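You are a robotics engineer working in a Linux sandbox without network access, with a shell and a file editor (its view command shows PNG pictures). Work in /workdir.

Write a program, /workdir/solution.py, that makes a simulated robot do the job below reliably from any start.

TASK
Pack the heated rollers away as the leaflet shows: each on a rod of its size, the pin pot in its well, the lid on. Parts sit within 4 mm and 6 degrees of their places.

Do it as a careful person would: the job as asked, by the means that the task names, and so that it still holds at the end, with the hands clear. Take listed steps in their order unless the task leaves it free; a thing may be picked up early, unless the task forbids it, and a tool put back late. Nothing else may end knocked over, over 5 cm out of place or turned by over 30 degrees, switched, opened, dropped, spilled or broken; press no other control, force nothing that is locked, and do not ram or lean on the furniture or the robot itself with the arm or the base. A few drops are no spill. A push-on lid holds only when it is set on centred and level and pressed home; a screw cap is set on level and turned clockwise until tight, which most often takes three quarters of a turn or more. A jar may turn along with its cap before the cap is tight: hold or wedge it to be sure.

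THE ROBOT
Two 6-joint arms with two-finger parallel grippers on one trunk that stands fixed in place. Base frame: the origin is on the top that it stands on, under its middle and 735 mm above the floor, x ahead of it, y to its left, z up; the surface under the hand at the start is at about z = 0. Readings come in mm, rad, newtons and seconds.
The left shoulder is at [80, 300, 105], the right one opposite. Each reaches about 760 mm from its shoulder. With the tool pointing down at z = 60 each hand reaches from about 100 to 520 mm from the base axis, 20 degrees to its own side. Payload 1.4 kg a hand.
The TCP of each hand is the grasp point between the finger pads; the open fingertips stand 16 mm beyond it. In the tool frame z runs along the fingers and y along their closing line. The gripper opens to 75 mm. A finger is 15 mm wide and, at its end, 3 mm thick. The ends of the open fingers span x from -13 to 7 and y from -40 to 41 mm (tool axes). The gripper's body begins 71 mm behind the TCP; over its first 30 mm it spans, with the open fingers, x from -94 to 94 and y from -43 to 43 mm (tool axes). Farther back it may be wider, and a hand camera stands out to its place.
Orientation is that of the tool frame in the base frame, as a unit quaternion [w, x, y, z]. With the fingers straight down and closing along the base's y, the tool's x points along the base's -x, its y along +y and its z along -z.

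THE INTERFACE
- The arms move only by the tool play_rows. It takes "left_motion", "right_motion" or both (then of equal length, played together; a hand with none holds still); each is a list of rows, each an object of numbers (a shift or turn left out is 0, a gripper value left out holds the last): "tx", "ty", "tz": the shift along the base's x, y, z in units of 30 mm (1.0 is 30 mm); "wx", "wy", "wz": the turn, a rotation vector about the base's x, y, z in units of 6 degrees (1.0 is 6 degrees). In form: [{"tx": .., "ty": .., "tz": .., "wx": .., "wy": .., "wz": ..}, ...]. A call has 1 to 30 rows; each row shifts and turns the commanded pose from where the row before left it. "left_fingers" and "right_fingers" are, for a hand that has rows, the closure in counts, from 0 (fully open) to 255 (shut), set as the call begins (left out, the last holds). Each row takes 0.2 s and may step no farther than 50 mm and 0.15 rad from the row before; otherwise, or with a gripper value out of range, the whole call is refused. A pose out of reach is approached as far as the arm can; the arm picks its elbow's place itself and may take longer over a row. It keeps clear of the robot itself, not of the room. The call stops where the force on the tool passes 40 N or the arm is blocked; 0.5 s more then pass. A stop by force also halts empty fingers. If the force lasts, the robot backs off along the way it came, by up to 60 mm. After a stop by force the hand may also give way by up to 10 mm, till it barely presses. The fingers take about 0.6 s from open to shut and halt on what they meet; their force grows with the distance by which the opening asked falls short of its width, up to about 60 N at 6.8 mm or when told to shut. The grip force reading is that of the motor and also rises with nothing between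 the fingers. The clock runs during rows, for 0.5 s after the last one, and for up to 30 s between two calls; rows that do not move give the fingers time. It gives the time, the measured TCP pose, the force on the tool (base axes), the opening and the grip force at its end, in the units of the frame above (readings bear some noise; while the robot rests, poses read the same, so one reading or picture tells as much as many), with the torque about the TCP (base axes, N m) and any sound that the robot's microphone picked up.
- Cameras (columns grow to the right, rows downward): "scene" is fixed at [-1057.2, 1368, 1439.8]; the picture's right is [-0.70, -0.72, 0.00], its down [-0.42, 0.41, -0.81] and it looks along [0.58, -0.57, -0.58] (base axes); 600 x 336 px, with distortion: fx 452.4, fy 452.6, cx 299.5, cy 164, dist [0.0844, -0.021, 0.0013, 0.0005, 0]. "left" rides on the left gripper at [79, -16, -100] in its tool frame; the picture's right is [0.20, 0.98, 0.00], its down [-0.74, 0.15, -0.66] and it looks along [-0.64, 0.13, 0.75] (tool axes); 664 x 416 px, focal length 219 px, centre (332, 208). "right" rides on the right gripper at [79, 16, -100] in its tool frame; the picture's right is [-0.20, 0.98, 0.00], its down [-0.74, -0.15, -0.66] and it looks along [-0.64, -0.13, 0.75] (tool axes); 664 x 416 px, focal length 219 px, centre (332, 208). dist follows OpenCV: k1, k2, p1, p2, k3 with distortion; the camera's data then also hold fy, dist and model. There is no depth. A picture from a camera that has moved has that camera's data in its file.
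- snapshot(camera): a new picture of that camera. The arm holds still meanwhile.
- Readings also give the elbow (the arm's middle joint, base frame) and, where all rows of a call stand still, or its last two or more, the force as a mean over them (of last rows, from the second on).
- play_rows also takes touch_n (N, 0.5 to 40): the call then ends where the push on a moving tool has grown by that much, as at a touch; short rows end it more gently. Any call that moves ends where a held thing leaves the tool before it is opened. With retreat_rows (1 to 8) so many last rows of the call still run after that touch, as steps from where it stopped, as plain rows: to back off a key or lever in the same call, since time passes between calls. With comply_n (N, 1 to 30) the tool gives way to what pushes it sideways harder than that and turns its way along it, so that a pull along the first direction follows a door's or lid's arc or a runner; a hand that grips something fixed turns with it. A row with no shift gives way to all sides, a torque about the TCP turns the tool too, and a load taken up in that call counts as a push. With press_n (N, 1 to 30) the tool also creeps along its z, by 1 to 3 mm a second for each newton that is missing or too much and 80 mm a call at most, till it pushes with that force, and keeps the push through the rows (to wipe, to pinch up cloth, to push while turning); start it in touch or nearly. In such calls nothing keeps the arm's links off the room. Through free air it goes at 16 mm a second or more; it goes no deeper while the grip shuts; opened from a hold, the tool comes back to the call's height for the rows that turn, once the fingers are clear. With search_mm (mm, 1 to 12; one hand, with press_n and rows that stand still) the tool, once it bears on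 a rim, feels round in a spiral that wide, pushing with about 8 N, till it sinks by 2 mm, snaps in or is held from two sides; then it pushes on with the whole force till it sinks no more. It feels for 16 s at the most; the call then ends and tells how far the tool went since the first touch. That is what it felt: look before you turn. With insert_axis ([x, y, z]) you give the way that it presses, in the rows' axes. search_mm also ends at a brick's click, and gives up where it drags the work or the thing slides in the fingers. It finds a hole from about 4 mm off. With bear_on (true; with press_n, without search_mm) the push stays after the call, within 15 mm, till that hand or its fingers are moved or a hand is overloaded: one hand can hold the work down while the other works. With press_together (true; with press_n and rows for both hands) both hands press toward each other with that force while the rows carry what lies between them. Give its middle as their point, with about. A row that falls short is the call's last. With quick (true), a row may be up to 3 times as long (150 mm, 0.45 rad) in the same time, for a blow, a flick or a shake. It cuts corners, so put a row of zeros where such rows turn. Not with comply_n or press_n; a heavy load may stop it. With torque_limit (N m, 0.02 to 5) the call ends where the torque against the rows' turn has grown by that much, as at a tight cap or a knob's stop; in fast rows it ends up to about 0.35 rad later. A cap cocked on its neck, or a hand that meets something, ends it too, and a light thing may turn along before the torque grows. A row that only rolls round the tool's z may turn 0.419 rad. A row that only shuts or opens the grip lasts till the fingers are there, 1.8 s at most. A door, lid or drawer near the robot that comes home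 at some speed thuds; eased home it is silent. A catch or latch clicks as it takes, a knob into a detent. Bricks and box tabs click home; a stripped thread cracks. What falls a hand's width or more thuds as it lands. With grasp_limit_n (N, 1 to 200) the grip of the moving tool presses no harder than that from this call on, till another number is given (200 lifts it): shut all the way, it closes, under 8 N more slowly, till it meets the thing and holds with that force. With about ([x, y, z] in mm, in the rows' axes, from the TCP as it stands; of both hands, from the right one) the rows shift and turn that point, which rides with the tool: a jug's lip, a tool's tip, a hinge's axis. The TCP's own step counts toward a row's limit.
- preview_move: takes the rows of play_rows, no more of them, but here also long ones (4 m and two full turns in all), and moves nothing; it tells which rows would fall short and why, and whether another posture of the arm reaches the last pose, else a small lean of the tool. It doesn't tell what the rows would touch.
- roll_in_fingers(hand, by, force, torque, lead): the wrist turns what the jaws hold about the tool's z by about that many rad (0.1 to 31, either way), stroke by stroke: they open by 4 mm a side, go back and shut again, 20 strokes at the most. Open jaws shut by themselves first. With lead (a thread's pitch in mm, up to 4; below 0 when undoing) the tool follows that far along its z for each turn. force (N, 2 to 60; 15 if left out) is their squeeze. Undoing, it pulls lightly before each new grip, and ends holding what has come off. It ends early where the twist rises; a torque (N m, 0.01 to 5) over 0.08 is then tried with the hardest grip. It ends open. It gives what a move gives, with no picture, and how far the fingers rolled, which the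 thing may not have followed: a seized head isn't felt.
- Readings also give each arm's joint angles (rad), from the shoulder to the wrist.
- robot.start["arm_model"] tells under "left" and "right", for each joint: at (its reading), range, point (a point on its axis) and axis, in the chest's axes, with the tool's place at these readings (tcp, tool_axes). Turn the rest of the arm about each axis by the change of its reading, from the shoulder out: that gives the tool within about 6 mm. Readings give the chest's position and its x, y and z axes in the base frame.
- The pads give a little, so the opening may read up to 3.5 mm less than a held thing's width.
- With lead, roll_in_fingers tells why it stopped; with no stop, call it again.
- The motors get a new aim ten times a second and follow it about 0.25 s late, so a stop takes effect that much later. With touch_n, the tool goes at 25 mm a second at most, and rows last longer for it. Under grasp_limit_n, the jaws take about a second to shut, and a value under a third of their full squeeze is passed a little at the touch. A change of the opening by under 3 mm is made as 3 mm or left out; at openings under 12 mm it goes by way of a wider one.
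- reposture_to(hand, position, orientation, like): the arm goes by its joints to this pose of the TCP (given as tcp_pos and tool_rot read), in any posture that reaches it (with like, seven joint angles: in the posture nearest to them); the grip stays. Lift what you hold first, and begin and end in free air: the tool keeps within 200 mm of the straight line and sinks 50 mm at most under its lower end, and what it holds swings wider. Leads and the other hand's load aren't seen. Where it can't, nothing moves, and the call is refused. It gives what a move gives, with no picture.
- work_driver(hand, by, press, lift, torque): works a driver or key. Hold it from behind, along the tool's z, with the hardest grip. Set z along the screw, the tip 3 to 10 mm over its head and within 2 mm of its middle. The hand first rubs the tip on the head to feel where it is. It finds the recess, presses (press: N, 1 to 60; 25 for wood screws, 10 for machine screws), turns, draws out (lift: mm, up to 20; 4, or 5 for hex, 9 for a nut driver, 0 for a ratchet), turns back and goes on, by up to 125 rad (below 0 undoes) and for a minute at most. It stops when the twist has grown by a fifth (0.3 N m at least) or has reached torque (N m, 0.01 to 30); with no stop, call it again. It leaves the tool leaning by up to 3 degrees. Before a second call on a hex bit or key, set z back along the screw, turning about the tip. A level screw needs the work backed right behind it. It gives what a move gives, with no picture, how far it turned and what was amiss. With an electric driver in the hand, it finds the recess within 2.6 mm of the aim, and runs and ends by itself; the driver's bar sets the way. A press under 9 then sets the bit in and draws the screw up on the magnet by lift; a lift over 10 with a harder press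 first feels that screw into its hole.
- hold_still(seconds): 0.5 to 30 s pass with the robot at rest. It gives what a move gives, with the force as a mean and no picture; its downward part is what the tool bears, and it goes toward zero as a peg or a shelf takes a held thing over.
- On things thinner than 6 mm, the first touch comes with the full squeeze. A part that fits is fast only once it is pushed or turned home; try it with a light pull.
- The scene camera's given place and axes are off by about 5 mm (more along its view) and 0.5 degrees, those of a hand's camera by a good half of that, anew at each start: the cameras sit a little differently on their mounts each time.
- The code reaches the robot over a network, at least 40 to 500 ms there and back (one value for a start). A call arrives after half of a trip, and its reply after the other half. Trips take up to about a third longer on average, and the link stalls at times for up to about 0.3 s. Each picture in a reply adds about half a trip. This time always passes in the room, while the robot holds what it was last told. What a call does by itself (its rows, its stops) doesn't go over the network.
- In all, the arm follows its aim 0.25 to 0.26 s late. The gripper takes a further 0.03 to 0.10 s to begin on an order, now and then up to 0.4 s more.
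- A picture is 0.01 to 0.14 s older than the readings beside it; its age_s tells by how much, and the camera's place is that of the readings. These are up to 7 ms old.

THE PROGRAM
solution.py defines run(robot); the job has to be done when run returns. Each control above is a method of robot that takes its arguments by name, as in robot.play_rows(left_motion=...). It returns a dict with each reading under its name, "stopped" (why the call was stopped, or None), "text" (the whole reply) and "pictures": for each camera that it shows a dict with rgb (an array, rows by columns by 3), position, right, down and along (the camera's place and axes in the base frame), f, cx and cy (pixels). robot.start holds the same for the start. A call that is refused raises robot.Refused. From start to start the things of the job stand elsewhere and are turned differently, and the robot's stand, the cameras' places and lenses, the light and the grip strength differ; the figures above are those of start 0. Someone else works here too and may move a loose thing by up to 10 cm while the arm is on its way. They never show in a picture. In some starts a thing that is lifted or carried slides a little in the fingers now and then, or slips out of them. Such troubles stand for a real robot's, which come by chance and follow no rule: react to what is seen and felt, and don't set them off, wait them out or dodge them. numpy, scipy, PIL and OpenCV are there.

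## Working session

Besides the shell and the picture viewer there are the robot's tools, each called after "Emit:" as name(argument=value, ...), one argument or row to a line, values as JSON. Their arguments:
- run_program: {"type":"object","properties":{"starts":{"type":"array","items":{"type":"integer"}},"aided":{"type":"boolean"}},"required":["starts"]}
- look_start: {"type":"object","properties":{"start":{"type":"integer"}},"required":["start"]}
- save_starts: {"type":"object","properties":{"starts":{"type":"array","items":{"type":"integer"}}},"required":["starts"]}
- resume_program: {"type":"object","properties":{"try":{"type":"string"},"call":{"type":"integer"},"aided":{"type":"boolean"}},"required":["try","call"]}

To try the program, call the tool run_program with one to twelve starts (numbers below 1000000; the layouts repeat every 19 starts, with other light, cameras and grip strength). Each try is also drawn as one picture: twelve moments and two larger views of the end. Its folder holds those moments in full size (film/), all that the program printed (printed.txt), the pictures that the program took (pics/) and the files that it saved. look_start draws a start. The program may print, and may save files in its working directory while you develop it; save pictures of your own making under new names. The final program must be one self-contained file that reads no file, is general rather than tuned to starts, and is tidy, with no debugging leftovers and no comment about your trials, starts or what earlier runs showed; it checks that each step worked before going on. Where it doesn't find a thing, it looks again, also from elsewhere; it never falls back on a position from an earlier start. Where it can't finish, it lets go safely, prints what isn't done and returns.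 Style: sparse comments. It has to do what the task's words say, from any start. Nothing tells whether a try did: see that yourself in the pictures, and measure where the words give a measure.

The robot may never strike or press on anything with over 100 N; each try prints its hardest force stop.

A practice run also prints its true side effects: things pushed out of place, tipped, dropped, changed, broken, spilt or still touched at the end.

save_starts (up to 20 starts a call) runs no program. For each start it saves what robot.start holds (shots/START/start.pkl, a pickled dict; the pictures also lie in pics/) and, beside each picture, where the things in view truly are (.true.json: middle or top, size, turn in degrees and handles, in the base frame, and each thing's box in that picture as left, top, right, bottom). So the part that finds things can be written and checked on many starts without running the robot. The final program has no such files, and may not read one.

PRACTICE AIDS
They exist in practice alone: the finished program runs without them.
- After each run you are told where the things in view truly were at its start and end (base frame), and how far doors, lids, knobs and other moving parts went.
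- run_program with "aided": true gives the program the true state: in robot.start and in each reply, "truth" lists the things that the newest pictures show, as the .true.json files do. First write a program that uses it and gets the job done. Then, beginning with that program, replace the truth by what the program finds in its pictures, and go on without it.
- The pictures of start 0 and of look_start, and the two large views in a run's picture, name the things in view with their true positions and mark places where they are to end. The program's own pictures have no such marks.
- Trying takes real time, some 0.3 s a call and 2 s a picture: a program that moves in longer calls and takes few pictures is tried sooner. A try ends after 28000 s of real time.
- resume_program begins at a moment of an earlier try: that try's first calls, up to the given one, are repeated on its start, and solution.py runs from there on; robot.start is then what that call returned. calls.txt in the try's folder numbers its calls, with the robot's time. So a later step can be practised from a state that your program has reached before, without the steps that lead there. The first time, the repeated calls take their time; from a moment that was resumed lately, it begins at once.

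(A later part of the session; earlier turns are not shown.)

```bash
cd /workdir && ls && wc -l kin.py vis.py things.py arm.py chart.py plan.py job.py dbg.py && cat build.sh && cat kin.py vis.py
```

```text
arm.py
ba.py
build.sh
chart.py
col.py
dbg.py
e1.py
e2.py
exp.py
geo2.py
geo3.py
geo4.py
geo_h.py
geo_l.py
geo_p.py
geo_r.py
job.py
kin.py
kinerr.py
lay.py
mot0.py
moved.py
multi.py
old
pics
plan.py
rep.py
restore.py
runs
shots
show.py
solution.py
start0
sub.py
t1.py
t_chart.py
t_d.py
t_g.py
t_guess.py
t_lid.py
t_plan.py
t_pot.py
t_seek.py
things.py
tools.py
v
vis.py
  200 kin.py
  287 vis.py
  223 things.py
  183 arm.py
  279 chart.py
  318 plan.py
  355 job.py
   58 dbg.py
 1903 total
#!/bin/bash
cd /workdir
{ cat kin.py; for f in vis things arm chart plan job; do sed '1,/^#--/d' $f.py | sed '1i\\'; done; [ "$1" = dev ] && cat dbg.py; } > solution.py
python -c "import ast;ast.parse(open('/workdir/solution.py').read())"; wc -l solution.py
import math
import re
from collections import namedtuple
from contextlib import suppress

import cv2
import numpy as np
from scipy.sparse.csgraph import dijkstra
from scipy.spatial.transform import Rotation

UP = np.array([0.0, 0.0, 1.0])
FLIP = np.diag([1.0, -1.0, -1.0, 1.0])


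def unit(v):
    return v / (np.linalg.norm(v) + 1e-12)


def cross(a, b):
    return np.array([a[1] * b[2] - a[2] * b[1], a[2] * b[0] - a[0] * b[2], a[0] * b[1] - a[1] * b[0]])


def rot(v):
    return cv2.Rodrigues(np.asarray(v, float))[0]


def rotvec(R):
    return Rotation.from_matrix(R).as_rotvec()


def wrap(a):
    return (a + math.pi) % (2 * math.pi) - math.pi


def pose(R=None, p=None):
    T = np.eye(4)
    if R is not None:
        T[:3, :3] = R
    if p is not None:
        T[:3, 3] = p
    return T


def inv(T):
    return pose(T[:3, :3].T, -T[:3, :3].T @ T[:3, 3])


def apply(T, P):
    return np.asarray(P, float) @ T[:3, :3].T + T[:3, 3]


def shifted(T, d):
    return pose(T[:3, :3], T[:3, 3] + np.asarray(d, float))


def blend(A, B, s):
    turn = rotvec(B[:3, :3] @ A[:3, :3].T)
    return pose(rot(turn * s) @ A[:3, :3], A[:3, 3] + s * (B[:3, 3] - A[:3, 3]))


def gap(A, B):
    return np.linalg.norm(A[:3, 3] - B[:3, 3]), np.linalg.norm(rotvec(A[:3, :3] @ B[:3, :3].T))


def tool_pose(p, heading, lean):
    """Fingers down, leaning by `lean` toward `heading`; the camera is on the far side from it."""
    return pose(rot([0, 0, heading]) @ rot([0, -lean, 0]) @ np.diag([-1.0, 1.0, -1.0]), p)


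def grid(*axes):
    return np.stack(np.meshgrid(*axes), -1).reshape(-1, len(axes)).astype(float)


def frame(hx, hy, heights, n=7):
    """Points along the sides of level rectangles."""
    t = (np.arange(n) + 0.5) / n * 2 - 1
    return np.vstack([grid(t * hx, [-hy, hy], heights), grid([-hx, hx], t * hy, heights)])


def rings(radius, heights, n=8):
    a, z = grid(np.arange(n) * 2 * math.pi / n, heights).T
    return np.stack([radius * np.cos(a), radius * np.sin(a), z], 1)


Solid = namedtuple('Solid', 'T half round')


def box(middle, half, R=None):
    return Solid(pose(R, middle), np.array(half, float), False)


def drum(middle, radius, half):
    return Solid(pose(None, middle), np.array([radius, radius, half], float), True)


def placed(T, solids):
    return [solid._replace(T=T @ solid.T) for solid in solids]


def hidden(eye, P, solids):
    """Which of the points P lie behind one of the solids, seen from the eye."""
    out = np.zeros(len(P), bool)
    end = 1 - 0.8 / np.linalg.norm(P - eye, axis=1)
    for T, half, is_round in solids:
        o, d = (eye - T[:3, 3]) @ T[:3, :3], (P - eye) @ T[:3, :3] + 1e-9
        near, far = (-np.sign(d) * half - o) / d, (np.sign(d) * half - o) / d
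        near, far = np.maximum(near.max(1), 0), np.minimum(far.min(1), end)
        if is_round:
            a, b = (d[:, :2] ** 2).sum(1), d[:, :2] @ o[:2]
            root = np.sqrt(np.maximum(b * b - a * (o[:2] @ o[:2] - half[0] ** 2), 0))
            near, far = np.maximum(near, (-b - root) / a), np.minimum(far, (-b + root) / a)
        out |= near < far
    return out


class Room:
    """Solids above the table top, to keep clear of."""

    def __init__(self, solids):
        back = np.array([inv(solid.T) for solid in solids])
        self.turn, self.shift = back[:, :3, :3].transpose(0, 2, 1), back[:, None, :3, 3]
        self.half = np.array([solid.half for solid in solids])[:, None]
        self.round = np.array([solid.round for solid in solids])

    def distance(self, P):
        local = np.abs(P @ self.turn + self.shift)
        local[self.round, :, 0] = np.hypot(local[self.round, :, 0], local[self.round, :, 1])
        local[self.round, :, 1] = 0
        d = local - self.half
        return (np.sqrt((np.maximum(d, 0) ** 2).sum(-1)) + np.minimum(d.max(-1), 0)).min(0)


class Chain:
    """Kinematics of one arm: base yaw, three pitch joints, wrist yaw and roll."""
    LIVE = [0, 1, 3, 4, 5, 6]

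    def __init__(self, model, chest):
        self.at = np.array(model['at'])[self.LIVE]
        self.range = np.array(model['range'])[self.LIVE]
        self.point = apply(chest, np.array(model['point'])[self.LIVE])
        self.axis = np.array([unit(chest[:3, :3] @ a) for a in np.array(model['axis'])[self.LIVE]])
        u, _, vt = np.linalg.svd(np.array(model['tool_axes']).T)
        self.home = chest @ pose(u @ vt, model['tcp'])
        P, A = self.point, self.axis
        self.base = P[0]
        self.heading = math.atan2(-A[1][0], A[1][1])
        out = np.array([math.cos(self.heading), math.sin(self.heading), 0.0])
        wrist = P[5] + A[5] * ((P[4] - P[5]) @ A[5])
        self.wrist = apply(inv(self.home), wrist)
        flat = [complex((p - self.base) @ out, p[2]) for p in (P[1], P[2], P[3], wrist)]
        self.shoulder = flat[0]
        self.links = np.diff(flat)
        self.yaw_axis = complex(A[4] @ out, A[4][2])

    def frames(self, q):
        T, out = np.eye(4), []
        for p, a, d in zip(self.point, self.axis, q - self.at):
            R = rot(a * d)
            T = T @ pose(R, p - R @ p)
            out.append(T)
        return out

    def forward(self, q):
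        return self.frames(q)[-1] @ self.home

    def solve(self, T):
        """Joint angles (elbow up) for a tool pose, or None."""
        w = apply(T, self.wrist)
        heading = math.atan2(w[1] - self.base[1], w[0] - self.base[0])
        R = rot([0, 0, self.heading - heading]) @ T[:3, :3] @ self.home[:3, :3].T
        pitch_axis, yaw_axis, roll_axis = self.axis[3:]
        z = R @ roll_axis
        a = unit(cross(pitch_axis, z)) * np.sign(cross(pitch_axis, roll_axis) @ yaw_axis)
        pitch = math.atan2(cross(yaw_axis, a) @ pitch_axis, yaw_axis @ a)
        R = rot(-pitch * pitch_axis) @ R
        z = R @ roll_axis
        yaw = math.atan2(cross(roll_axis, z) @ yaw_axis, roll_axis @ z)
        y = rot(-yaw * yaw_axis) @ R @ yaw_axis
        roll = math.atan2(cross(yaw_axis, y) @ roll_axis, yaw_axis @ y)
        d = complex(math.hypot(*(w - self.base)[:2]), w[2]) - self.shoulder - self.links[2] * np.exp(-1j * pitch)
        l1, l2 = abs(self.links[0]), abs(self.links[1])
        c = (l1 * l1 + abs(d) ** 2 - l2 * l2) / (2 * l1 * abs(d))
        if abs(c) >= 1:
            return None
        upper = l1 * d / abs(d) * np.exp(1j * math.acos(c))
        s1 = -np.angle(upper / self.links[0])
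        s2 = -np.angle((d - upper) / self.links[1])
        turn = wrap(heading - self.heading) * self.axis[0][2]
        return self.at + np.array([turn, s1, s2 - s1, pitch - s2, yaw, roll])

    def slack(self, q):
        """Least distance (rad) of a posture from the joints' ends and from a stretched elbow."""
        if q is None:
            return -1.0
        bend = q[2] - self.at[2] - np.angle(self.links[1] / self.links[0])
        return min((q - self.range[:, 0]).min(), (self.range[:, 1] - q).min(), (bend - 0.2) * 0.6)


def quat_pose(q, p):
    return pose(Rotation.from_quat([q[1], q[2], q[3], q[0]]).as_matrix(), p)
from kin import *
from collections import namedtuple
#--

# ---------------------------------------------------------------- pictures

# Corners of a finger in the tool frame; y counts outward from its pad.
FINGER = np.array([[7, 0, 13], [7, 3, 13], [-10, 0, 13], [-10, 3, 13], [8, 6, -14], [9, 21, -53],
                   [7, 24, -72], [7, 0, -72], [-46, 0, -41], [-60, 0, -72], [-60, 24, -72]], float)
PALM = np.array([[x, y, z] for x in (7, -94) for y in (-48, 48) for z in (-66, -100)], float)


class View:
    """A hand camera's picture with the pose that the camera is believed to have."""

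    def __init__(self, picture, tool, mount, width):
        self.f, self.centre = picture['f'], np.array([picture['cx'], picture['cy']]) - 0.5
        self.maps = {}
        self.place(tool, mount)
        rgb = np.asarray(picture['rgb'], np.float32)
        hand = np.zeros(rgb.shape[:2], np.uint8)
        for hull in [PALM] + [(FINGER + [0, width / 2, 0]) * [1, s, 1] for s in (1, -1)]:
            corners = self.pixels(apply(tool, hull))
            cv2.fillConvexPoly(hand, cv2.convexHull(np.round(corners).astype(np.int32)), 1)
        self.blind = cv2.dilate(hand, cv2.getStructuringElement(cv2.MORPH_ELLIPSE, (7, 7))) > 0
        # The grey gripper gives the colour cast, the rest of the picture the exposure.
        grey = cv2.blur(rgb, (5, 5))[cv2.erode(hand, np.ones((9, 9))) > 0]
        grey = grey[grey[:, 1] <= np.percentile(grey[:, 1], 70)].mean(0)
        gain = grey[1] / grey * [1, 1, 1.05] * 0.74 / np.percentile(rgb[..., 1][~self.blind], 90)
        self.rgb = (rgb * gain.astype(np.float32)).clip(0, 1)
        self.smooth = cv2.GaussianBlur(cv2.cvtColor(self.rgb, cv2.COLOR_RGB2Lab), (0, 0), 0.7)
        self.hues = np.dstack([self.smooth[..., 0], self.smooth[..., 1:] * 70 / (self.smooth[..., :1] + 16)])

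    def place(self, tool, mount):
        self.tool, self.T = tool, tool @ mount
        self.eye, self.back = self.T[:3, 3], inv(self.T)

    def pixels(self, P):
        c = apply(self.back, P)
        return c[..., :2] / np.maximum(c[..., 2:], 1.0) * self.f + self.centre

    def rays(self, uv):
        uv = (np.asarray(uv, float) - self.centre) / self.f
        return np.concatenate([uv, np.ones_like(uv[..., :1])], -1) @ self.T[:3, :3].T

    def on_plane(self, uv, z):
        d = self.rays(uv)
        return self.eye + d * ((z - self.eye[2]) / np.minimum(d[..., 2:], -1e-3))

    def shows(self, uv, border=3):
        h, w = self.blind.shape
        u, v = np.moveaxis(np.round(uv).astype(int), -1, 0)
        inside = (u >= border) & (u < w - border) & (v >= border) & (v < h - border)
        return inside & ~self.blind[v.clip(0, h - 1), u.clip(0, w - 1)]

    def covered(self, solid):
        """The pixels that a solid covers."""
        around = rings(1, [-1, 1], 12) if solid.round else grid([-1, 1], [-1, 1], [-1, 1])
        P = apply(solid.T, around * (solid.half + 1))
        mask = np.zeros(self.blind.shape, np.uint8)
        if apply(self.back, P)[:, 2].max() > 20:
            cv2.fillConvexPoly(mask, cv2.convexHull(self.pixels(P).clip(-3e4, 3e4).astype(np.int32)), 1)
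        return mask > 0

    def sample(self, uv):
        uv = uv.astype(np.float32)
        return cv2.remap(self.smooth, uv[..., 0], uv[..., 1], cv2.INTER_LINEAR, borderMode=cv2.BORDER_REPLICATE)

    def edge_map(self, key, sector):
        """How near each (half-size) pixel is to an edge of this colouring that faces this way."""
        if (key, sector) not in self.maps:
            if 'slope' not in self.maps:
                small = cv2.resize(self.smooth, None, fx=0.5, fy=0.5, interpolation=cv2.INTER_AREA)
                self.maps['slope'] = [cv2.Sobel(small, -1, *d, scale=-1 / 12) for d in ((1, 0), (0, 1))]
            gx, gy = self.maps['slope']
            c, s = math.cos(sector * math.pi / 6), math.sin(sector * math.pi / 6)
            across = response(gx * c + gy * s, np.array(key, np.float32))
            along = np.linalg.norm(gy * c - gx * s, axis=-1)
            m = saturate(across - along).astype(np.float32)
            m[self.blind[::2, ::2]] = 0
            self.maps[key, sector] = cv2.GaussianBlur(cv2.dilate(m, np.ones((3, 3))), (0, 0), 1.2)
        return self.maps[key, sector]


def response(fall, key):
    """Strength of an edge: the fall of L, a, b across it, weighed by key; key[3] weighs any change."""
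    return (fall * key[..., :3]).sum(-1) + key[..., 3] * np.sqrt((fall * fall).sum(-1))


def saturate(strength):
    strength = np.maximum(strength, 0) ** 2
    return strength / (strength + 4.0)


BRIGHT, DARK, ANY = (1, 0, 0, 0), (-1, 0, 0, 0), (0, 0, 0, 1)


class Outline:
    """Points on a thing's edges: place, tangent, outward side, colouring inside, weight."""

    def __init__(self):
        self.rows = []

    def add(self, P, tangent, side, key, weight):
        rest = [np.broadcast_to(np.asarray(v, float), (len(P), np.size(v) if np.ndim(v) < 2 else 3))
                for v in (tangent, side, key, weight)]
        self.rows.append(np.hstack([P] + rest))

    def line(self, a, b, side, key, step=4.0, weight=1.0):
        a, b = np.asarray(a, float), np.asarray(b, float)
        n = max(2, int(np.linalg.norm(b - a) / step))
        self.add(a + np.outer((np.arange(n) + 0.5) / n, b - a), unit(b - a), side, key, weight)

    def circle(self, middle, radius, key, eye=None, part=0, sign=1, side=None, n=24, weight=1.0):
        """A level circle; part 1 keeps the arc that faces the eye, -1 the other one."""
        a = np.arange(n) * (2 * math.pi / n)
        out = np.stack([np.cos(a), np.sin(a), 0 * a], 1)
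        if part:
            to_eye = (eye - middle) * [1, 1, 0]
            out = out[part * (out @ to_eye - radius) > 0.1 * np.linalg.norm(to_eye)]
        self.add(middle + radius * out, out[:, [1, 0, 2]] * [-1, 1, 0], sign * out if side is None else side, key, weight)

    def flanks(self, x, y, low, high, radius, key, eye, step=3.0, weight=1.0):
        """The two contour lines of an upright cylinder."""
        far = math.hypot(eye[0] - x, eye[1] - y)
        if far > radius * 1.2:
            for s in (1, -1):
                a = math.atan2(eye[1] - y, eye[0] - x) + s * math.acos(radius / far)
                out = np.array([math.cos(a), math.sin(a), 0])
                self.line(radius * out + [x, y, low], radius * out + [x, y, high], out, key, step, weight)

    def box(self, half, low, high, key, eye, step=4.0, inset=3.0, weight=1.0):
        """The contour of an upright box."""
        sides = np.array([[1, 0, 0], [0, 1, 0], [-1, 0, 0], [0, -1, 0]], float)
        faces = [eye @ n > half[k % 2] for k, n in enumerate(sides)]
        for k, n in enumerate(sides):
            m, middle = sides[(k + 1) % 4], n * half[k % 2]
            reach, z = m * (half[1 - k % 2] - inset), UP * (low if faces[k] else high)
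            self.line(middle - reach + z, middle + reach + z, -UP if faces[k] else n, key, step, weight)
            if faces[k] != faces[(k + 1) % 4] and high - low > 3 * inset:
                corner = middle + m * half[1 - k % 2]
                self.line(corner + UP * (low + inset), corner + UP * (high - inset), n + m, key, step, weight)

    def table(self, eye, own=()):
        rows = np.vstack(self.rows)
        return rows[~hidden(eye, rows[:, :3], own)]


def twisted(T, x, about):
    """T turned by x[3:] about a point and shifted by x[:3]."""
    R = rot(x[3:])
    return pose(R, about - R @ about + x[:3]) @ T


def twist_between(A, B, about):
    D = B @ inv(A)
    return np.concatenate([apply(D, about) - about, rotvec(D[:3, :3])])


def carry(frm, to):
    """Turns a twist about one point into the same twist about another."""
    M = np.eye(6)
    x, y, z = to - frm
    M[:3, 3:] = [[0, z, -y], [-z, 0, x], [y, -x, 0]]
    return M


def spread(shift, turn, about=None, middle=None):
    """Covariance of a twist about `middle`, from spreads (mm, degrees) of one about `about`."""
    C = np.diag(np.concatenate([np.broadcast_to(shift, 3), np.radians(np.broadcast_to(turn, 3))]) ** 2)
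    M = np.eye(6) if about is None else carry(about, middle)
    return M @ C @ M.T


class Traced:
    """An outline laid over a picture."""

    def __init__(self, view, shape, T, screens):
        rows = shape(apply(inv(T), view.eye))
        P = apply(T, rows[:, :3])
        uv = view.pixels(P)
        along = view.pixels(P + rows[:, 3:6] @ T[:3, :3].T * 0.1) - uv
        side = view.pixels(P + rows[:, 6:9] @ T[:3, :3].T * 0.1) - uv
        normal = along[:, ::-1] * [1, -1] / (np.linalg.norm(along, axis=1, keepdims=True) + 1e-9)
        normal *= np.where((normal * side).sum(1) < 0, -1, 1)[:, None]
        keep = view.shows(uv) & (apply(view.back, P)[:, 2] > 25) & ~hidden(view.eye, P, screens)
        self.share = keep.mean() if len(keep) else 0.0
        self.view, self.local, self.P, self.uv, self.normal = view, rows[keep, :3], P[keep], uv[keep], normal[keep]
        self.key, self.weight = rows[keep, 9:13], rows[keep, 13]

    def seek(self, reach):
        """The three strongest edges along each point's normal: their offsets and strengths."""
        steps = np.arange(-reach - 2, reach + 3)
        line = self.view.sample(self.uv[:, None] + steps[:, None] * self.normal[:, None])
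        r = response((line[:, :-2] - line[:, 2:]) / 2, self.key[:, None])
        before, at, after = r[:, :-2], r[:, 1:-1], r[:, 2:]
        peak = np.where((at > before) & (at >= after), at, 0)
        offset = steps[2:-2] + (0.5 * (before - after) / np.minimum(before - 2 * at + after, -1e-6)).clip(-1, 1)
        best = np.argsort(-peak, axis=1)[:, :3]
        peak = np.take_along_axis(peak, best, 1)
        self.offset = np.take_along_axis(offset, best, 1)
        self.strength = saturate(peak) * np.sqrt(np.maximum(peak, 0) / np.maximum(peak[:, :1], 1e-6))

    def slopes(self, about):
        """How far each point moves along its normal (pixels) per unit of a twist."""
        view = self.view
        c = apply(view.back, self.P)
        g = np.hstack([self.normal, -(self.normal * c[:, :2]).sum(1, keepdims=True) / c[:, 2:]])
        g = (g * view.f / c[:, 2:]) @ view.T[:3, :3].T
        return np.hstack([g, np.cross(self.P - about, g)])

    def match(self):
        return (self.strength * np.exp(-0.5 * (self.offset / 1.2) ** 2)).max(1)


Fit = namedtuple('Fit', 'T cov info score mass traced')
NO_FIT = Fit(None, None, None, 0.0, 0.0, None)


def refine(view, shape, T, prior, cov, screens=(), blur=3.0):
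    """Pull a pose onto the picture's edges; cov is the spread about `prior` (twist about its origin)."""
    about, stiff = prior[:3, 3], np.linalg.inv(cov)
    for sigma in [s for s in (5.0, 3.0, 2.0, 1.3) if s <= blur] + [0.9, 0.7]:
        traced = Traced(view, shape, T, screens)
        if len(traced.P) < 12:
            return NO_FIT
        traced.seek(int(2.5 * sigma + 1))
        J, away, x = traced.slopes(about), twist_between(prior, T, about), np.zeros(6)
        for _ in range(5):
            p = traced.strength * np.exp(-0.5 * ((traced.offset - (J @ x)[:, None]) / sigma) ** 2)
            total = p.sum(1) + 1e-9
            w = traced.weight * total / (total + 0.15) / (4.0 * sigma * sigma)
            info = (J.T * w) @ J
            x = np.linalg.solve(info + stiff, J.T @ (w * (p * traced.offset).sum(1) / total) - stiff @ away)
        T = twisted(T, x, about)
    traced = Traced(view, shape, T, screens)
    if len(traced.P) < 12:
        return NO_FIT
    traced.seek(3)
    mass = traced.match() @ traced.weight
    M = carry(T[:3, 3], about)
    return Fit(T, np.linalg.inv(M.T @ (info + stiff) @ M), M.T @ info @ M, mass / traced.weight.sum(), mass, traced)


def hunt(view, shape, prior, cov, screens=(), tries=2500, modes=4):
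    """Search the spread about a pose for the best match of an outline, then refine it."""
    traced = Traced(view, shape, prior, screens)
    if len(traced.P) < 12:
        return NO_FIT
    rng = np.random.default_rng(0)
    some = rng.permutation(len(traced.P))[:160]
    about, root = prior[:3, 3], np.linalg.cholesky(cov)
    sectors = np.round(np.arctan2(*traced.normal[some, ::-1].T) * 6 / math.pi).astype(int) % 12
    kinds = [(tuple(key), sector) for key, sector in zip(traced.key[some], sectors)]
    layers = sorted(set(kinds))
    maps = np.stack([view.edge_map(*kind) for kind in layers])
    layer = np.array([layers.index(kind) for kind in kinds])
    weight = traced.weight[some] / traced.weight[some].sum()

    def rate(z):
        x = z @ root.T
        P = (traced.P[some] - about) @ Rotation.from_rotvec(x[:, 3:]).as_matrix().transpose(0, 2, 1)
        uv = view.pixels(P + about + x[:, None, :3])
        u, v = ((uv + 0.5) / 2).astype(int).transpose(2, 0, 1)
        inside = (u >= 0) & (u < maps.shape[2]) & (v >= 0) & (v < maps.shape[1])
        value = maps[layer, v.clip(0, maps.shape[1] - 1), u.clip(0, maps.shape[2] - 1)] * inside
        return value @ weight - 0.004 * (z * z).sum(1), uv

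    z = rng.standard_normal((tries, 6)) * 1.15
    z[0] = 0
    for scale in (0.35, 0.15):
        best = z[np.argsort(-rate(z)[0])[:40]]
        z = np.vstack([best, np.repeat(best, 25, 0) + scale * rng.standard_normal((1000, 6))])
    value, uv = rate(z)
    picked = []
    for i in np.argsort(-value)[:500]:
        if len(picked) < modes and all(np.abs(uv[i] - uv[j]).mean() > 2.5 for j in picked):
            picked.append(i)
    fits = [refine(view, shape, twisted(prior, root @ z[i], about), prior, cov, screens) for i in picked]
    return max(fits, key=lambda fit: merit(fit, prior, cov))


def merit(fit, prior, cov):
    if fit.T is None:
        return -np.inf
    x = twist_between(prior, fit.T, prior[:3, 3])
    return fit.score * fit.mass ** 0.25 * math.exp(-0.004 * x @ np.linalg.solve(cov, x))
```

```bash
cd /workdir && cat things.py arm.py
```

```text
from vis import *
#--

# ---------------------------------------------------------------- the things


class Thing:
    """A rigid thing. T is its pose, None while its place is unknown.

    Its `colour` shows at the points `inside` and not at those `around`; `rests` are the ways it
    can rest on the table, and `seats` its places in the heater's frame; `solids` are kept clear of,
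    and `screens` hide what lies behind them.
    """
    T, seat, seats, rests, screens, plain = None, None, [], [np.eye(4)], [], False
    sight, sure, least, turns = 650, 0.45, 30, 1

    def tint(self, view):
        """How well each pixel matches the thing's colour, from 0 to 1."""
        d = (view.hues - np.float32(self.colour[0])) / np.float32(self.colour[1])
        return np.exp(-0.5 * (d * d).sum(-1)) * ~view.blind


class Heater(Thing):
    name, turns = 'heater', 2
    colour = (30, 3, -8), (11, 4.5, 7.5)
    PLATE, LEDGE, ROD_TOP, WELL_TOP, WELL = 42.3, 36.0, 96.0, 56.2, (81.0, 0.0)
    RODS = {'large': (-82.0, 7.85), 'medium': (-25.0, 6.35), 'small': (27.0, 4.85)}
    inside, around = frame(107, 56, [PLATE]), frame(123, 72, [PLATE])

    def __init__(self, parts):
        self.parts = parts
        self.rods = [(x, y, r) for x, r in self.RODS.values() for y in (31.0, -31.0)]
        self.posts = [drum([x, y, 69], r - 0.6, 25) for x, y, r in self.rods]
        self.screens = self.posts + [box([0, 0, 18], [124, 73, 18]), drum([*self.WELL, 49], 24, 6.5)]
        self.solids = [drum([x, y, 69], r, 27) for x, y, r in self.rods]
        self.solids += [box([0, 0, 21], [125, 74, 21]), drum([*self.WELL, 49], 25, 7)]

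    def outline(self, eye):
        o = Outline()
        o.box((114.6, 63.7), self.LEDGE, self.PLATE, DARK, eye)
        for x, y, r in self.rods:
            o.flanks(x, y, 70, 92, r - 0.3, ANY, eye)
            o.circle(np.array([x, y, 94.7]), r + 0.2, ANY, n=16)
        well = np.array([*self.WELL, self.WELL_TOP])
        o.circle(well, 24.75, BRIGHT, n=48)
        o.circle(well - 1.3 * UP, 20.3, BRIGHT, sign=-1, n=48)
        seated = {part: placed(part.seat, part.screens)[0] for part in self.parts if part.seat is not None}
        tables = [o.table(eye, self.posts + list(seated.values()))]
        for part in seated:
            rows = part.outline(eye - part.seat[:3, 3])
            rows = rows[rows[:, 2] > 17]
            rows[:, :3] += part.seat[:3, 3]
            rows[:, -1] *= 0.4
            tables.append(rows[~hidden(eye, rows[:, :3], [s for other, s in seated.items() if other is not part])])
        return np.vstack(tables)


class Tray(Thing):
    name, plain, sure = 'tray', True, 0.55
    colour = (64, 0.3, -3), (18, 2, 4.5)
    FLOOR, HALF = 4.0, (122.5, 122.5)
    inside, around = frame(110, 110, [10]), frame(135, 135, [10])
    solids = [box([0, 0, 2], [*HALF, 2])] + [box([119.5 * s, 0, 8], [5.5, 125, 8]) for s in (1, -1)]
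    solids += [box([0, 119.5 * s, 8], [125, 5.5, 8]) for s in (1, -1)]

    def outline(self, eye):
        o = Outline()
        o.box(self.HALF, 14.5, 14.5, (0.4, 0, -1, 0), eye, step=6, inset=12)
        return o.table(eye)


class Leaflet(Thing):
    name, sight, plain, sure = 'leaflet', 1000, True, 0.68
    SHEET = pose(rot([math.radians(60), 0, 0]), [0, -22.5, 128])
    inside, around = apply(SHEET, frame(185, 125, [0])), apply(SHEET, frame(240, 178, [0]))
    screens = placed(SHEET, [box([0, 0, -4], [206, 144, 2])])
    solids = placed(SHEET, [box([0, 0, -20], [212, 150, 22])]) + [box([0, 0, 4], [212, 100, 4])]

    def tint(self, view):
        """How densely each part of the picture is printed."""
        light = view.smooth[..., 0]
        ink = cv2.morphologyEx(light, cv2.MORPH_BLACKHAT, np.ones((9, 9))) > 10
        return (cv2.GaussianBlur(np.float32(ink & ~view.blind), (0, 0), 6) * 6).clip(0, 1) * ~view.blind

    def outline(self, eye):
        o = Outline()
        for s in (1, -1):
            for a, b, side, key in (([210, -148], [210, 148], [1, 0], BRIGHT),
                                    ([-205, 148.5], [205, 148.5], [0, 1], BRIGHT if s > 0 else (0.6, 0, -0.8, 0))):
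                a, b, side = (s * np.array([*v, 0.0]) for v in (a, b, side))
                o.line(apply(self.SHEET, a), apply(self.SHEET, b), self.SHEET[:3, :3] @ side, key, 8)
        return o.table(eye)


class Lid(Thing):
    name, sure, girth = 'lid', 0.4, 16.0
    colour = (59, 8, -1), (18, 2.8, 6)
    HALF, TOP, HANDLE = (118.7, 67.5), 81.7, (34.3, 7.4, 105.0)
    inside, around = frame(113, 62, [4, 80]), frame(131, 80, [-6, 92])
    seats = [pose(rot(UP * a), UP * Heater.LEDGE) for a in (0, math.pi)]
    screens = [box([0, 0, 94], [35, 7.5, 12])]
    solids = screens + [box([0, 0, TOP / 2], [*HALF, TOP / 2])]
    skin = np.vstack([frame(*HALF, [0, 40, TOP], 15), grid([-119, 119], [-68, 68], [0, TOP])])

    def outline(self, eye):
        o = Outline()
        o.box(self.HALF, 0, self.TOP, (-0.2, 1.2, -0.8, 0), eye)
        o.box(self.HANDLE[:2], self.TOP + 2.7, self.HANDLE[2], (0.7, -1, 0, 0), eye, step=2, inset=2.5)
        return o.table(eye)


class Part(Thing):
    """A round part, with its origin in its middle and z along its axis."""
    sight, least = 560, 18

    def __init__(self, radius, half):
        self.radius, self.half, self.girth = radius, half, 2 * radius
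        self.rests = [pose(None, UP * half), pose(rot([math.pi / 2, 0, 0]), UP * radius)]
        self.solids, self.skin = [drum([0, 0, 0], radius, half)], rings(radius, [-half, 0, half], 12)
        self.screens = [drum([0, 0, 0], radius + 0.5, half + 0.5)]
        self.around = np.vstack([rings(radius + 7, [-18, 0, 18]), rings(radius * 0.7, [-half - 9, half + 9])])


class Roller(Part):
    SIZES = {'large': (19.0, (0, 0.95, -0.15), ((42, 31, -3), (30, 8, 9))),
             'medium': (16.0, (0, 0.6, -0.8), ((34, 24, -32), (30, 8, 9))),
             'small': (13.0, (0, -0.95, -0.2), ((40, -20, -8), (30, 7, 10)))}
    SEATS = {size: [pose(None, [x, y, 75.3]) for y in (31, -31)] for size, (x, _) in Heater.RODS.items()}

    def __init__(self, size):
        radius, self.key, self.colour = self.SIZES[size]
        super().__init__(radius, 31.0)
        self.name, self.bore, self.seats = size + ' roller', Heater.RODS[size][1] + 0.6, self.SEATS[size]
        self.inside = rings(radius - 3, [-22, -8, 8, 22])
        self.own = [drum([0, 0, 0], radius - 1.7, 28)] + [drum([0, 0, z], radius - 0.6, 1) for z in (-29.5, 29.5)]

    def outline(self, eye):
        o, bores, R = Outline(), Outline(), self.radius
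        o.flanks(0, 0, -25, 25, R - 1.3, self.key + (0,), eye, 2.5)
        for axis in (UP, -UP):
            above = eye @ axis
            o.circle(axis * 27.7, R if above > 28 else R - 1.3, (-0.5,) + self.key[1:] + (0,), eye, 1, side=axis, n=40)
            if above > 36:
                o.circle(axis * 31, R - 0.3, ANY, eye, -1, n=40)
                bores.circle(axis * 29, self.bore, DARK, eye, -1)
                steep = above - 31 > math.hypot(*eye[:2])
                bores.circle(axis * (29 if steep else 31), self.bore + (0 if steep else 2), DARK, eye, 1)
            elif above > -50:
                o.circle(axis * 31, R - 0.3, ANY, eye, 1, side=axis, n=40)
        return np.vstack([o.table(eye, self.own)] + bores.rows)


class Pot(Part):
    name, sure = 'pin pot', 0.4
    colour = (57, 8, -2), (22, 2.7, 6)
    inside, seats = rings(17, [-22, -11, 0, 11]), [pose(None, [*Heater.WELL, 70.6])]

    def __init__(self):
        super().__init__(20.5, 27.0)
        self.rests.append(self.rests[0] @ FLIP)

    def outline(self, eye):
        o, pink = Outline(), (0, 1.8, -0.4, 0)
        o.flanks(0, 0, -23, 15, 20.2, pink, eye, 2.5)
        o.flanks(0, 0, 19, 26, 20.5, ANY, eye, 2.5)
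        o.circle(UP * 18.7, 20.5, pink, eye, 1, side=UP, n=40)
        if eye[2] < -30:
            o.circle(UP * -27, 19.8, pink, eye, -1, n=40)
        else:
            o.circle(UP * -27, 19.8, pink, eye, 1, side=-UP, n=40)
        o.circle(UP * 26.2, 20.4, ANY, eye, 1, side=UP, n=40)
        if eye[2] > 33:
            o.circle(UP * 27, 20.15, ANY, eye, -1, n=40)
        return o.table(eye)


def contrast(view, thing, poses, tint):
    """For each pose, how much better the thing's colour shows inside its outline than around it."""
    means = []
    for points in (thing.inside, thing.around):
        P = points @ poses[:, :3, :3].transpose(0, 2, 1) + poses[:, None, :3, 3]
        uv = view.pixels(P)
        u, v = np.moveaxis(np.round(uv).astype(int), -1, 0)
        value = tint[v.clip(0, tint.shape[0] - 1), u.clip(0, tint.shape[1] - 1)]
        seen = view.shows(uv) & np.isfinite(value)
        means.append(((np.where(seen, value, 0)).sum(1) / (seen.sum(1) + 1e-9), seen.mean(1)))
    (inside, share), (around, _) = means
    return (inside - around) * np.sqrt(share)


def guesses(view, thing, tint, floor, count=3):
    """The resting poses that best explain where the thing's colour shows in a picture."""
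    rng = np.random.default_rng(0)
    size = np.ptp(thing.inside, axis=0).max()
    uv = np.argwhere(tint > 0.55)[:, ::-1]
    found = []
    for rest in thing.rests:
        xy = view.on_plane(uv, apply(rest, thing.inside)[:, 2].mean())[:, :2]
        xy = xy[(np.linalg.norm(xy - view.eye[:2], axis=1) < thing.sight) & (xy[:, 0] > 40)]
        if len(xy) < 25:
            continue

        def poses(x):
            T = np.tile(np.eye(4), (len(x), 1, 1))
            T[:, :3, :3] = Rotation.from_rotvec(np.outer(x[:, 2], UP)).as_matrix()
            T[:, :2, 3], T[:, 2, 3] = x[:, :2], floor(x[:, :2])
            return T @ rest

        n = 6000 if size > 100 else 1500
        x = np.column_stack([rng.choice(xy, n) + rng.normal(0, size / 6, (n, 2)), rng.uniform(-math.pi, math.pi, n)])
        for scale in (1.0, 0.4):
            best = x[np.argsort(-contrast(view, thing, poses(x), tint))[:n // 30]]
            x = np.repeat(best, 12, 0)
            x = np.vstack([best, x + rng.standard_normal(x.shape) * scale * [size / 16, size / 16, 0.15]])
        T = poses(x)
        value, picked = contrast(view, thing, T, tint), []
        for i in np.argsort(-value):
            if value[i] < 0.15 or len(picked) == count:
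                break
            if all(np.linalg.norm(x[i, :2] - x[j, :2]) > size / 2 for j in picked):
                picked.append(i)
        found += [(value[i], T[i]) for i in picked]
    return sorted(found, key=lambda guess: -guess[0])
from things import *
#--

# ---------------------------------------------------------------- the arms


class Setback(Exception):
    """A step did not work out; the job goes on from how things now stand."""


def camera_pose(picture):
    u, _, vt = np.linalg.svd(np.array([picture['right'], picture['down'], picture['along']]).T)
    return pose(u @ vt, picture['position'])


class Arm:
    """One arm. Poses and joint angles given to it and taken from it are true ones, not readings."""
    LAG = np.array([3.0, 3.5, 3.5, 10.0, 11.0, 11.0]) / 1000
    OFFSET = np.radians([1.2, 1.2, 1.5, 2.5, 2.5, 2.5])
    PLAY = np.radians([0.2, 0.2, 0.25, 0.35, 0.35, 0.35])
    REST = (32, 230, 215, 18)

    def __init__(self, robot, side):
        start = robot.start
        self.robot, self.side, self.sign = robot, side, 1 if side == 'left' else -1
        self.chain = Chain(start['arm_model'][side], pose(np.array(start['chest axes']).T, start['chest position']))
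        # The joints' lasting offsets and their passing play.
        self.error = np.zeros(12)
        self.read(start)
        self.aim, self.sag, self.trend = self.chain.forward(self.q), np.zeros(6), np.zeros(6)
        self.load, self.held, self.last_look = None, None, self.q
        # The camera's place on the hand as the readings have it, and as it truly is.
        self.bracket = self.mount = inv(self.aim) @ camera_pose(start['pictures'][side])
        self.looks, self.gauged = 1, 0.5
        self.gauge(start['pictures'][side])

    def read(self, reply):
        self.reply, self.width = reply, reply[self.side + '_width']
        self.q = self.chain.solve(quat_pose(reply[self.side + '_tool_rot'], reply[self.side + '_tcp_pos']))
        if self.q is None:
            self.q = np.array(reply[self.side + '_joint angles'])[Chain.LIVE]

    @property
    def bias(self):
        return self.error[:6] + self.error[6:]

    @property
    def joints(self):
        return self.q + self.bias

    @property
    def tool(self):
        return self.chain.forward(self.joints)

    @property
    def grasp(self):
        """The tool's pose in the frame of what it holds."""
        return inv(self.held)

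    def stance(self, bearing, distance, z, lean):
        """A tool pose by its bearing (degrees, outward) and distance from the arm's foot, its height and its lean."""
        heading = math.radians(bearing) * self.sign
        place = self.chain.base[:2] + distance * np.array([math.cos(heading), math.sin(heading)])
        return tool_pose([*place, z], heading, math.radians(lean))

    def solve(self, T, slack=0.03):
        q = self.chain.solve(T)
        return q if q is not None and self.chain.slack(q - self.bias) >= slack else None

    def slopes(self, about):
        """The camera's twist about a point per unit of each error."""
        frames, J = self.chain.frames(self.joints), np.zeros((6, 6))
        for k, (T, point, axis) in enumerate(zip(frames, self.chain.point, self.chain.axis)):
            axis = T[:3, :3] @ axis
            J[:, k] = np.concatenate([cross(axis, about - apply(T, point)), axis])
        return np.hstack([J, J])

    def outline(self, eye):
        """The edges of the open gripper that its own camera sees."""
        o = Outline()
        for s in (1, -1):
            for a, b, side in (([-13, 0, 8.4], [-42.7, 0, -35.7], [-1, -s, 0]), ([7, 0, 12.4], [7, 3, 12.4], UP),
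                               ([6.3, 3.1, 8.5], [7.7, 5.6, -11.8], [0, s, 0]), ([8, 6.6, -16.2], [9.3, 19.6, -50.9], [0, s, 0])):
                a, b = (np.add(p, [0, 37.5, 0]) * [1, s, 1] for p in (a, b))
                o.line(a, b, side, DARK, 1.9)
        o.line([6.1, -8 * self.sign, -72.7], [6.1, -29 * self.sign, -72.7], UP, DARK, 1.3)
        return o.table(eye)

    def gauge(self, picture):
        """Find how the camera sits on the hand, from where the open fingers show in its picture."""
        if self.width > 74.5 and self.gauged < 0.85:
            view = View(picture, np.eye(4), self.bracket, self.width)
            view.blind[:] = False
            cov = spread(2.5, 0.4, view.eye, np.zeros(3))
            cov[:3, :3] += 9 * np.outer(view.T[:3, 2], view.T[:3, 2])
            fit = hunt(view, self.outline, np.eye(4), cov)
            if fit.score > self.gauged:
                self.mount, self.gauged = inv(fit.T) @ view.T, fit.score

    def view(self):
        picture = self.robot.snapshot(camera=self.side)['pictures'][self.side]
        # The camera's place is read more finely than the tool's.
        self.looks += 1
        self.bracket = blend(self.bracket, inv(self.chain.forward(self.q)) @ camera_pose(picture), 1 / self.looks)
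        q = self.chain.solve(camera_pose(picture) @ inv(self.bracket))
        self.q = self.q if q is None else q
        self.gauge(picture)
        return View(picture, self.tool, self.mount, self.width)

    def play(self, aims, **options):
        """Play a list of commanded poses; True unless it was cut short."""
        for k in range(0, len(aims), 30):
            poses, rows = [self.aim] + aims[k:k + 30], []
            for A, B in zip(poses, poses[1:]):
                step = twist_between(A, B, A[:3, 3]) / np.repeat([30, math.radians(6)], 3)
                rows.append(dict(zip(('tx', 'ty', 'tz', 'wx', 'wy', 'wz'), map(float, step))))
            self.read(self.robot.play_rows(**{self.side + '_motion': rows}, **options))
            self.aim = poses[-1]
            if self.reply['stopped'] or 'out of reach' in self.reply['text']:
                self.aim = self.left_off(poses)
                return False
        return True

    def left_off(self, poses):
        """The commanded pose after a call that was cut short."""
        here, row = self.chain.forward(self.q), re.search(r"row (\d+).*on the row's line", self.reply['text'])
        if not row:
            return here
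        A, B = poses[int(row[1]) - 1], poses[int(row[1])]
        way = B[:3, 3] - A[:3, 3]
        along = unit(way) * (unit(way) @ (here[:3, 3] - B[:3, 3]))
        return shifted(B, along)

    def follow(self, path, step=32.0, free=True, **options):
        """Go through a list of postures, aiming ahead of each joint by what its friction holds back."""
        aims, q = [], self.q
        for goal in path:
            goal = goal - self.bias
            fine = [self.chain.forward(q + (goal - q) * s) for s in np.linspace(0, 1, 7)]
            shift, turn = np.max([gap(a, b) for a, b in zip(fine, fine[1:])], axis=0) * 6
            n = math.ceil(max(shift / step, turn / 0.095, 1))
            self.trend = np.where(np.abs(goal - q) > 0.0015, np.sign(goal - q), self.trend)
            lead = self.sag + self.LAG * self.trend
            aims += [self.chain.forward(q + (goal - q) * (k + 1) / n + lead) for k in range(n)]
            q = goal
        while gap(aims[0], self.aim)[0] > 45 or gap(aims[0], self.aim)[1] > 0.14:
            aims.insert(0, blend(self.aim, aims[0], 0.5))
        done = self.play(aims + aims[-1:], **options)
        if done and free:
            self.sag = (self.sag + 0.6 * (q - self.q).clip(-0.01, 0.01)).clip(-0.04, 0.04)
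        return done

    def line(self, T, **options):
        """Go straight to a pose."""
        here = self.tool
        n = math.ceil(max(gap(here, T)[0] / 20, 1))
        path = [self.solve(blend(here, T, (k + 1) / n), -0.02) for k in range(n)]
        if any(q is None for q in path):
            raise Setback(f'the {self.side} arm does not reach that far')
        return self.follow(path, **options)

    def reach(self, T, within=1.2, **options):
        """Go straight to a pose in free air, and take up what is left of the way."""
        for _ in range(3):
            if not self.line(T, **options):
                return False
            if gap(self.tool, T)[0] < within:
                break
        return True

    def lower(self, T, force, step):
        """Go down to a pose, or until something bears the hand; friction alone does not stop it twice."""
        for _ in range(5):
            before = self.tool
            if self.line(T, step=step, free=False, touch_n=force) or gap(self.tool, before)[0] < 2:
                break

    def pause(self, seconds):
        self.play([self.aim] * round(seconds / 0.2))

    def grip(self, width, force=200):
        counts = int(round(255 * (1 - min(width, 75) / 75)))
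        self.play([self.aim] * (8 if width == 0 else 3), grasp_limit_n=force, **{self.side + '_fingers': counts})
```

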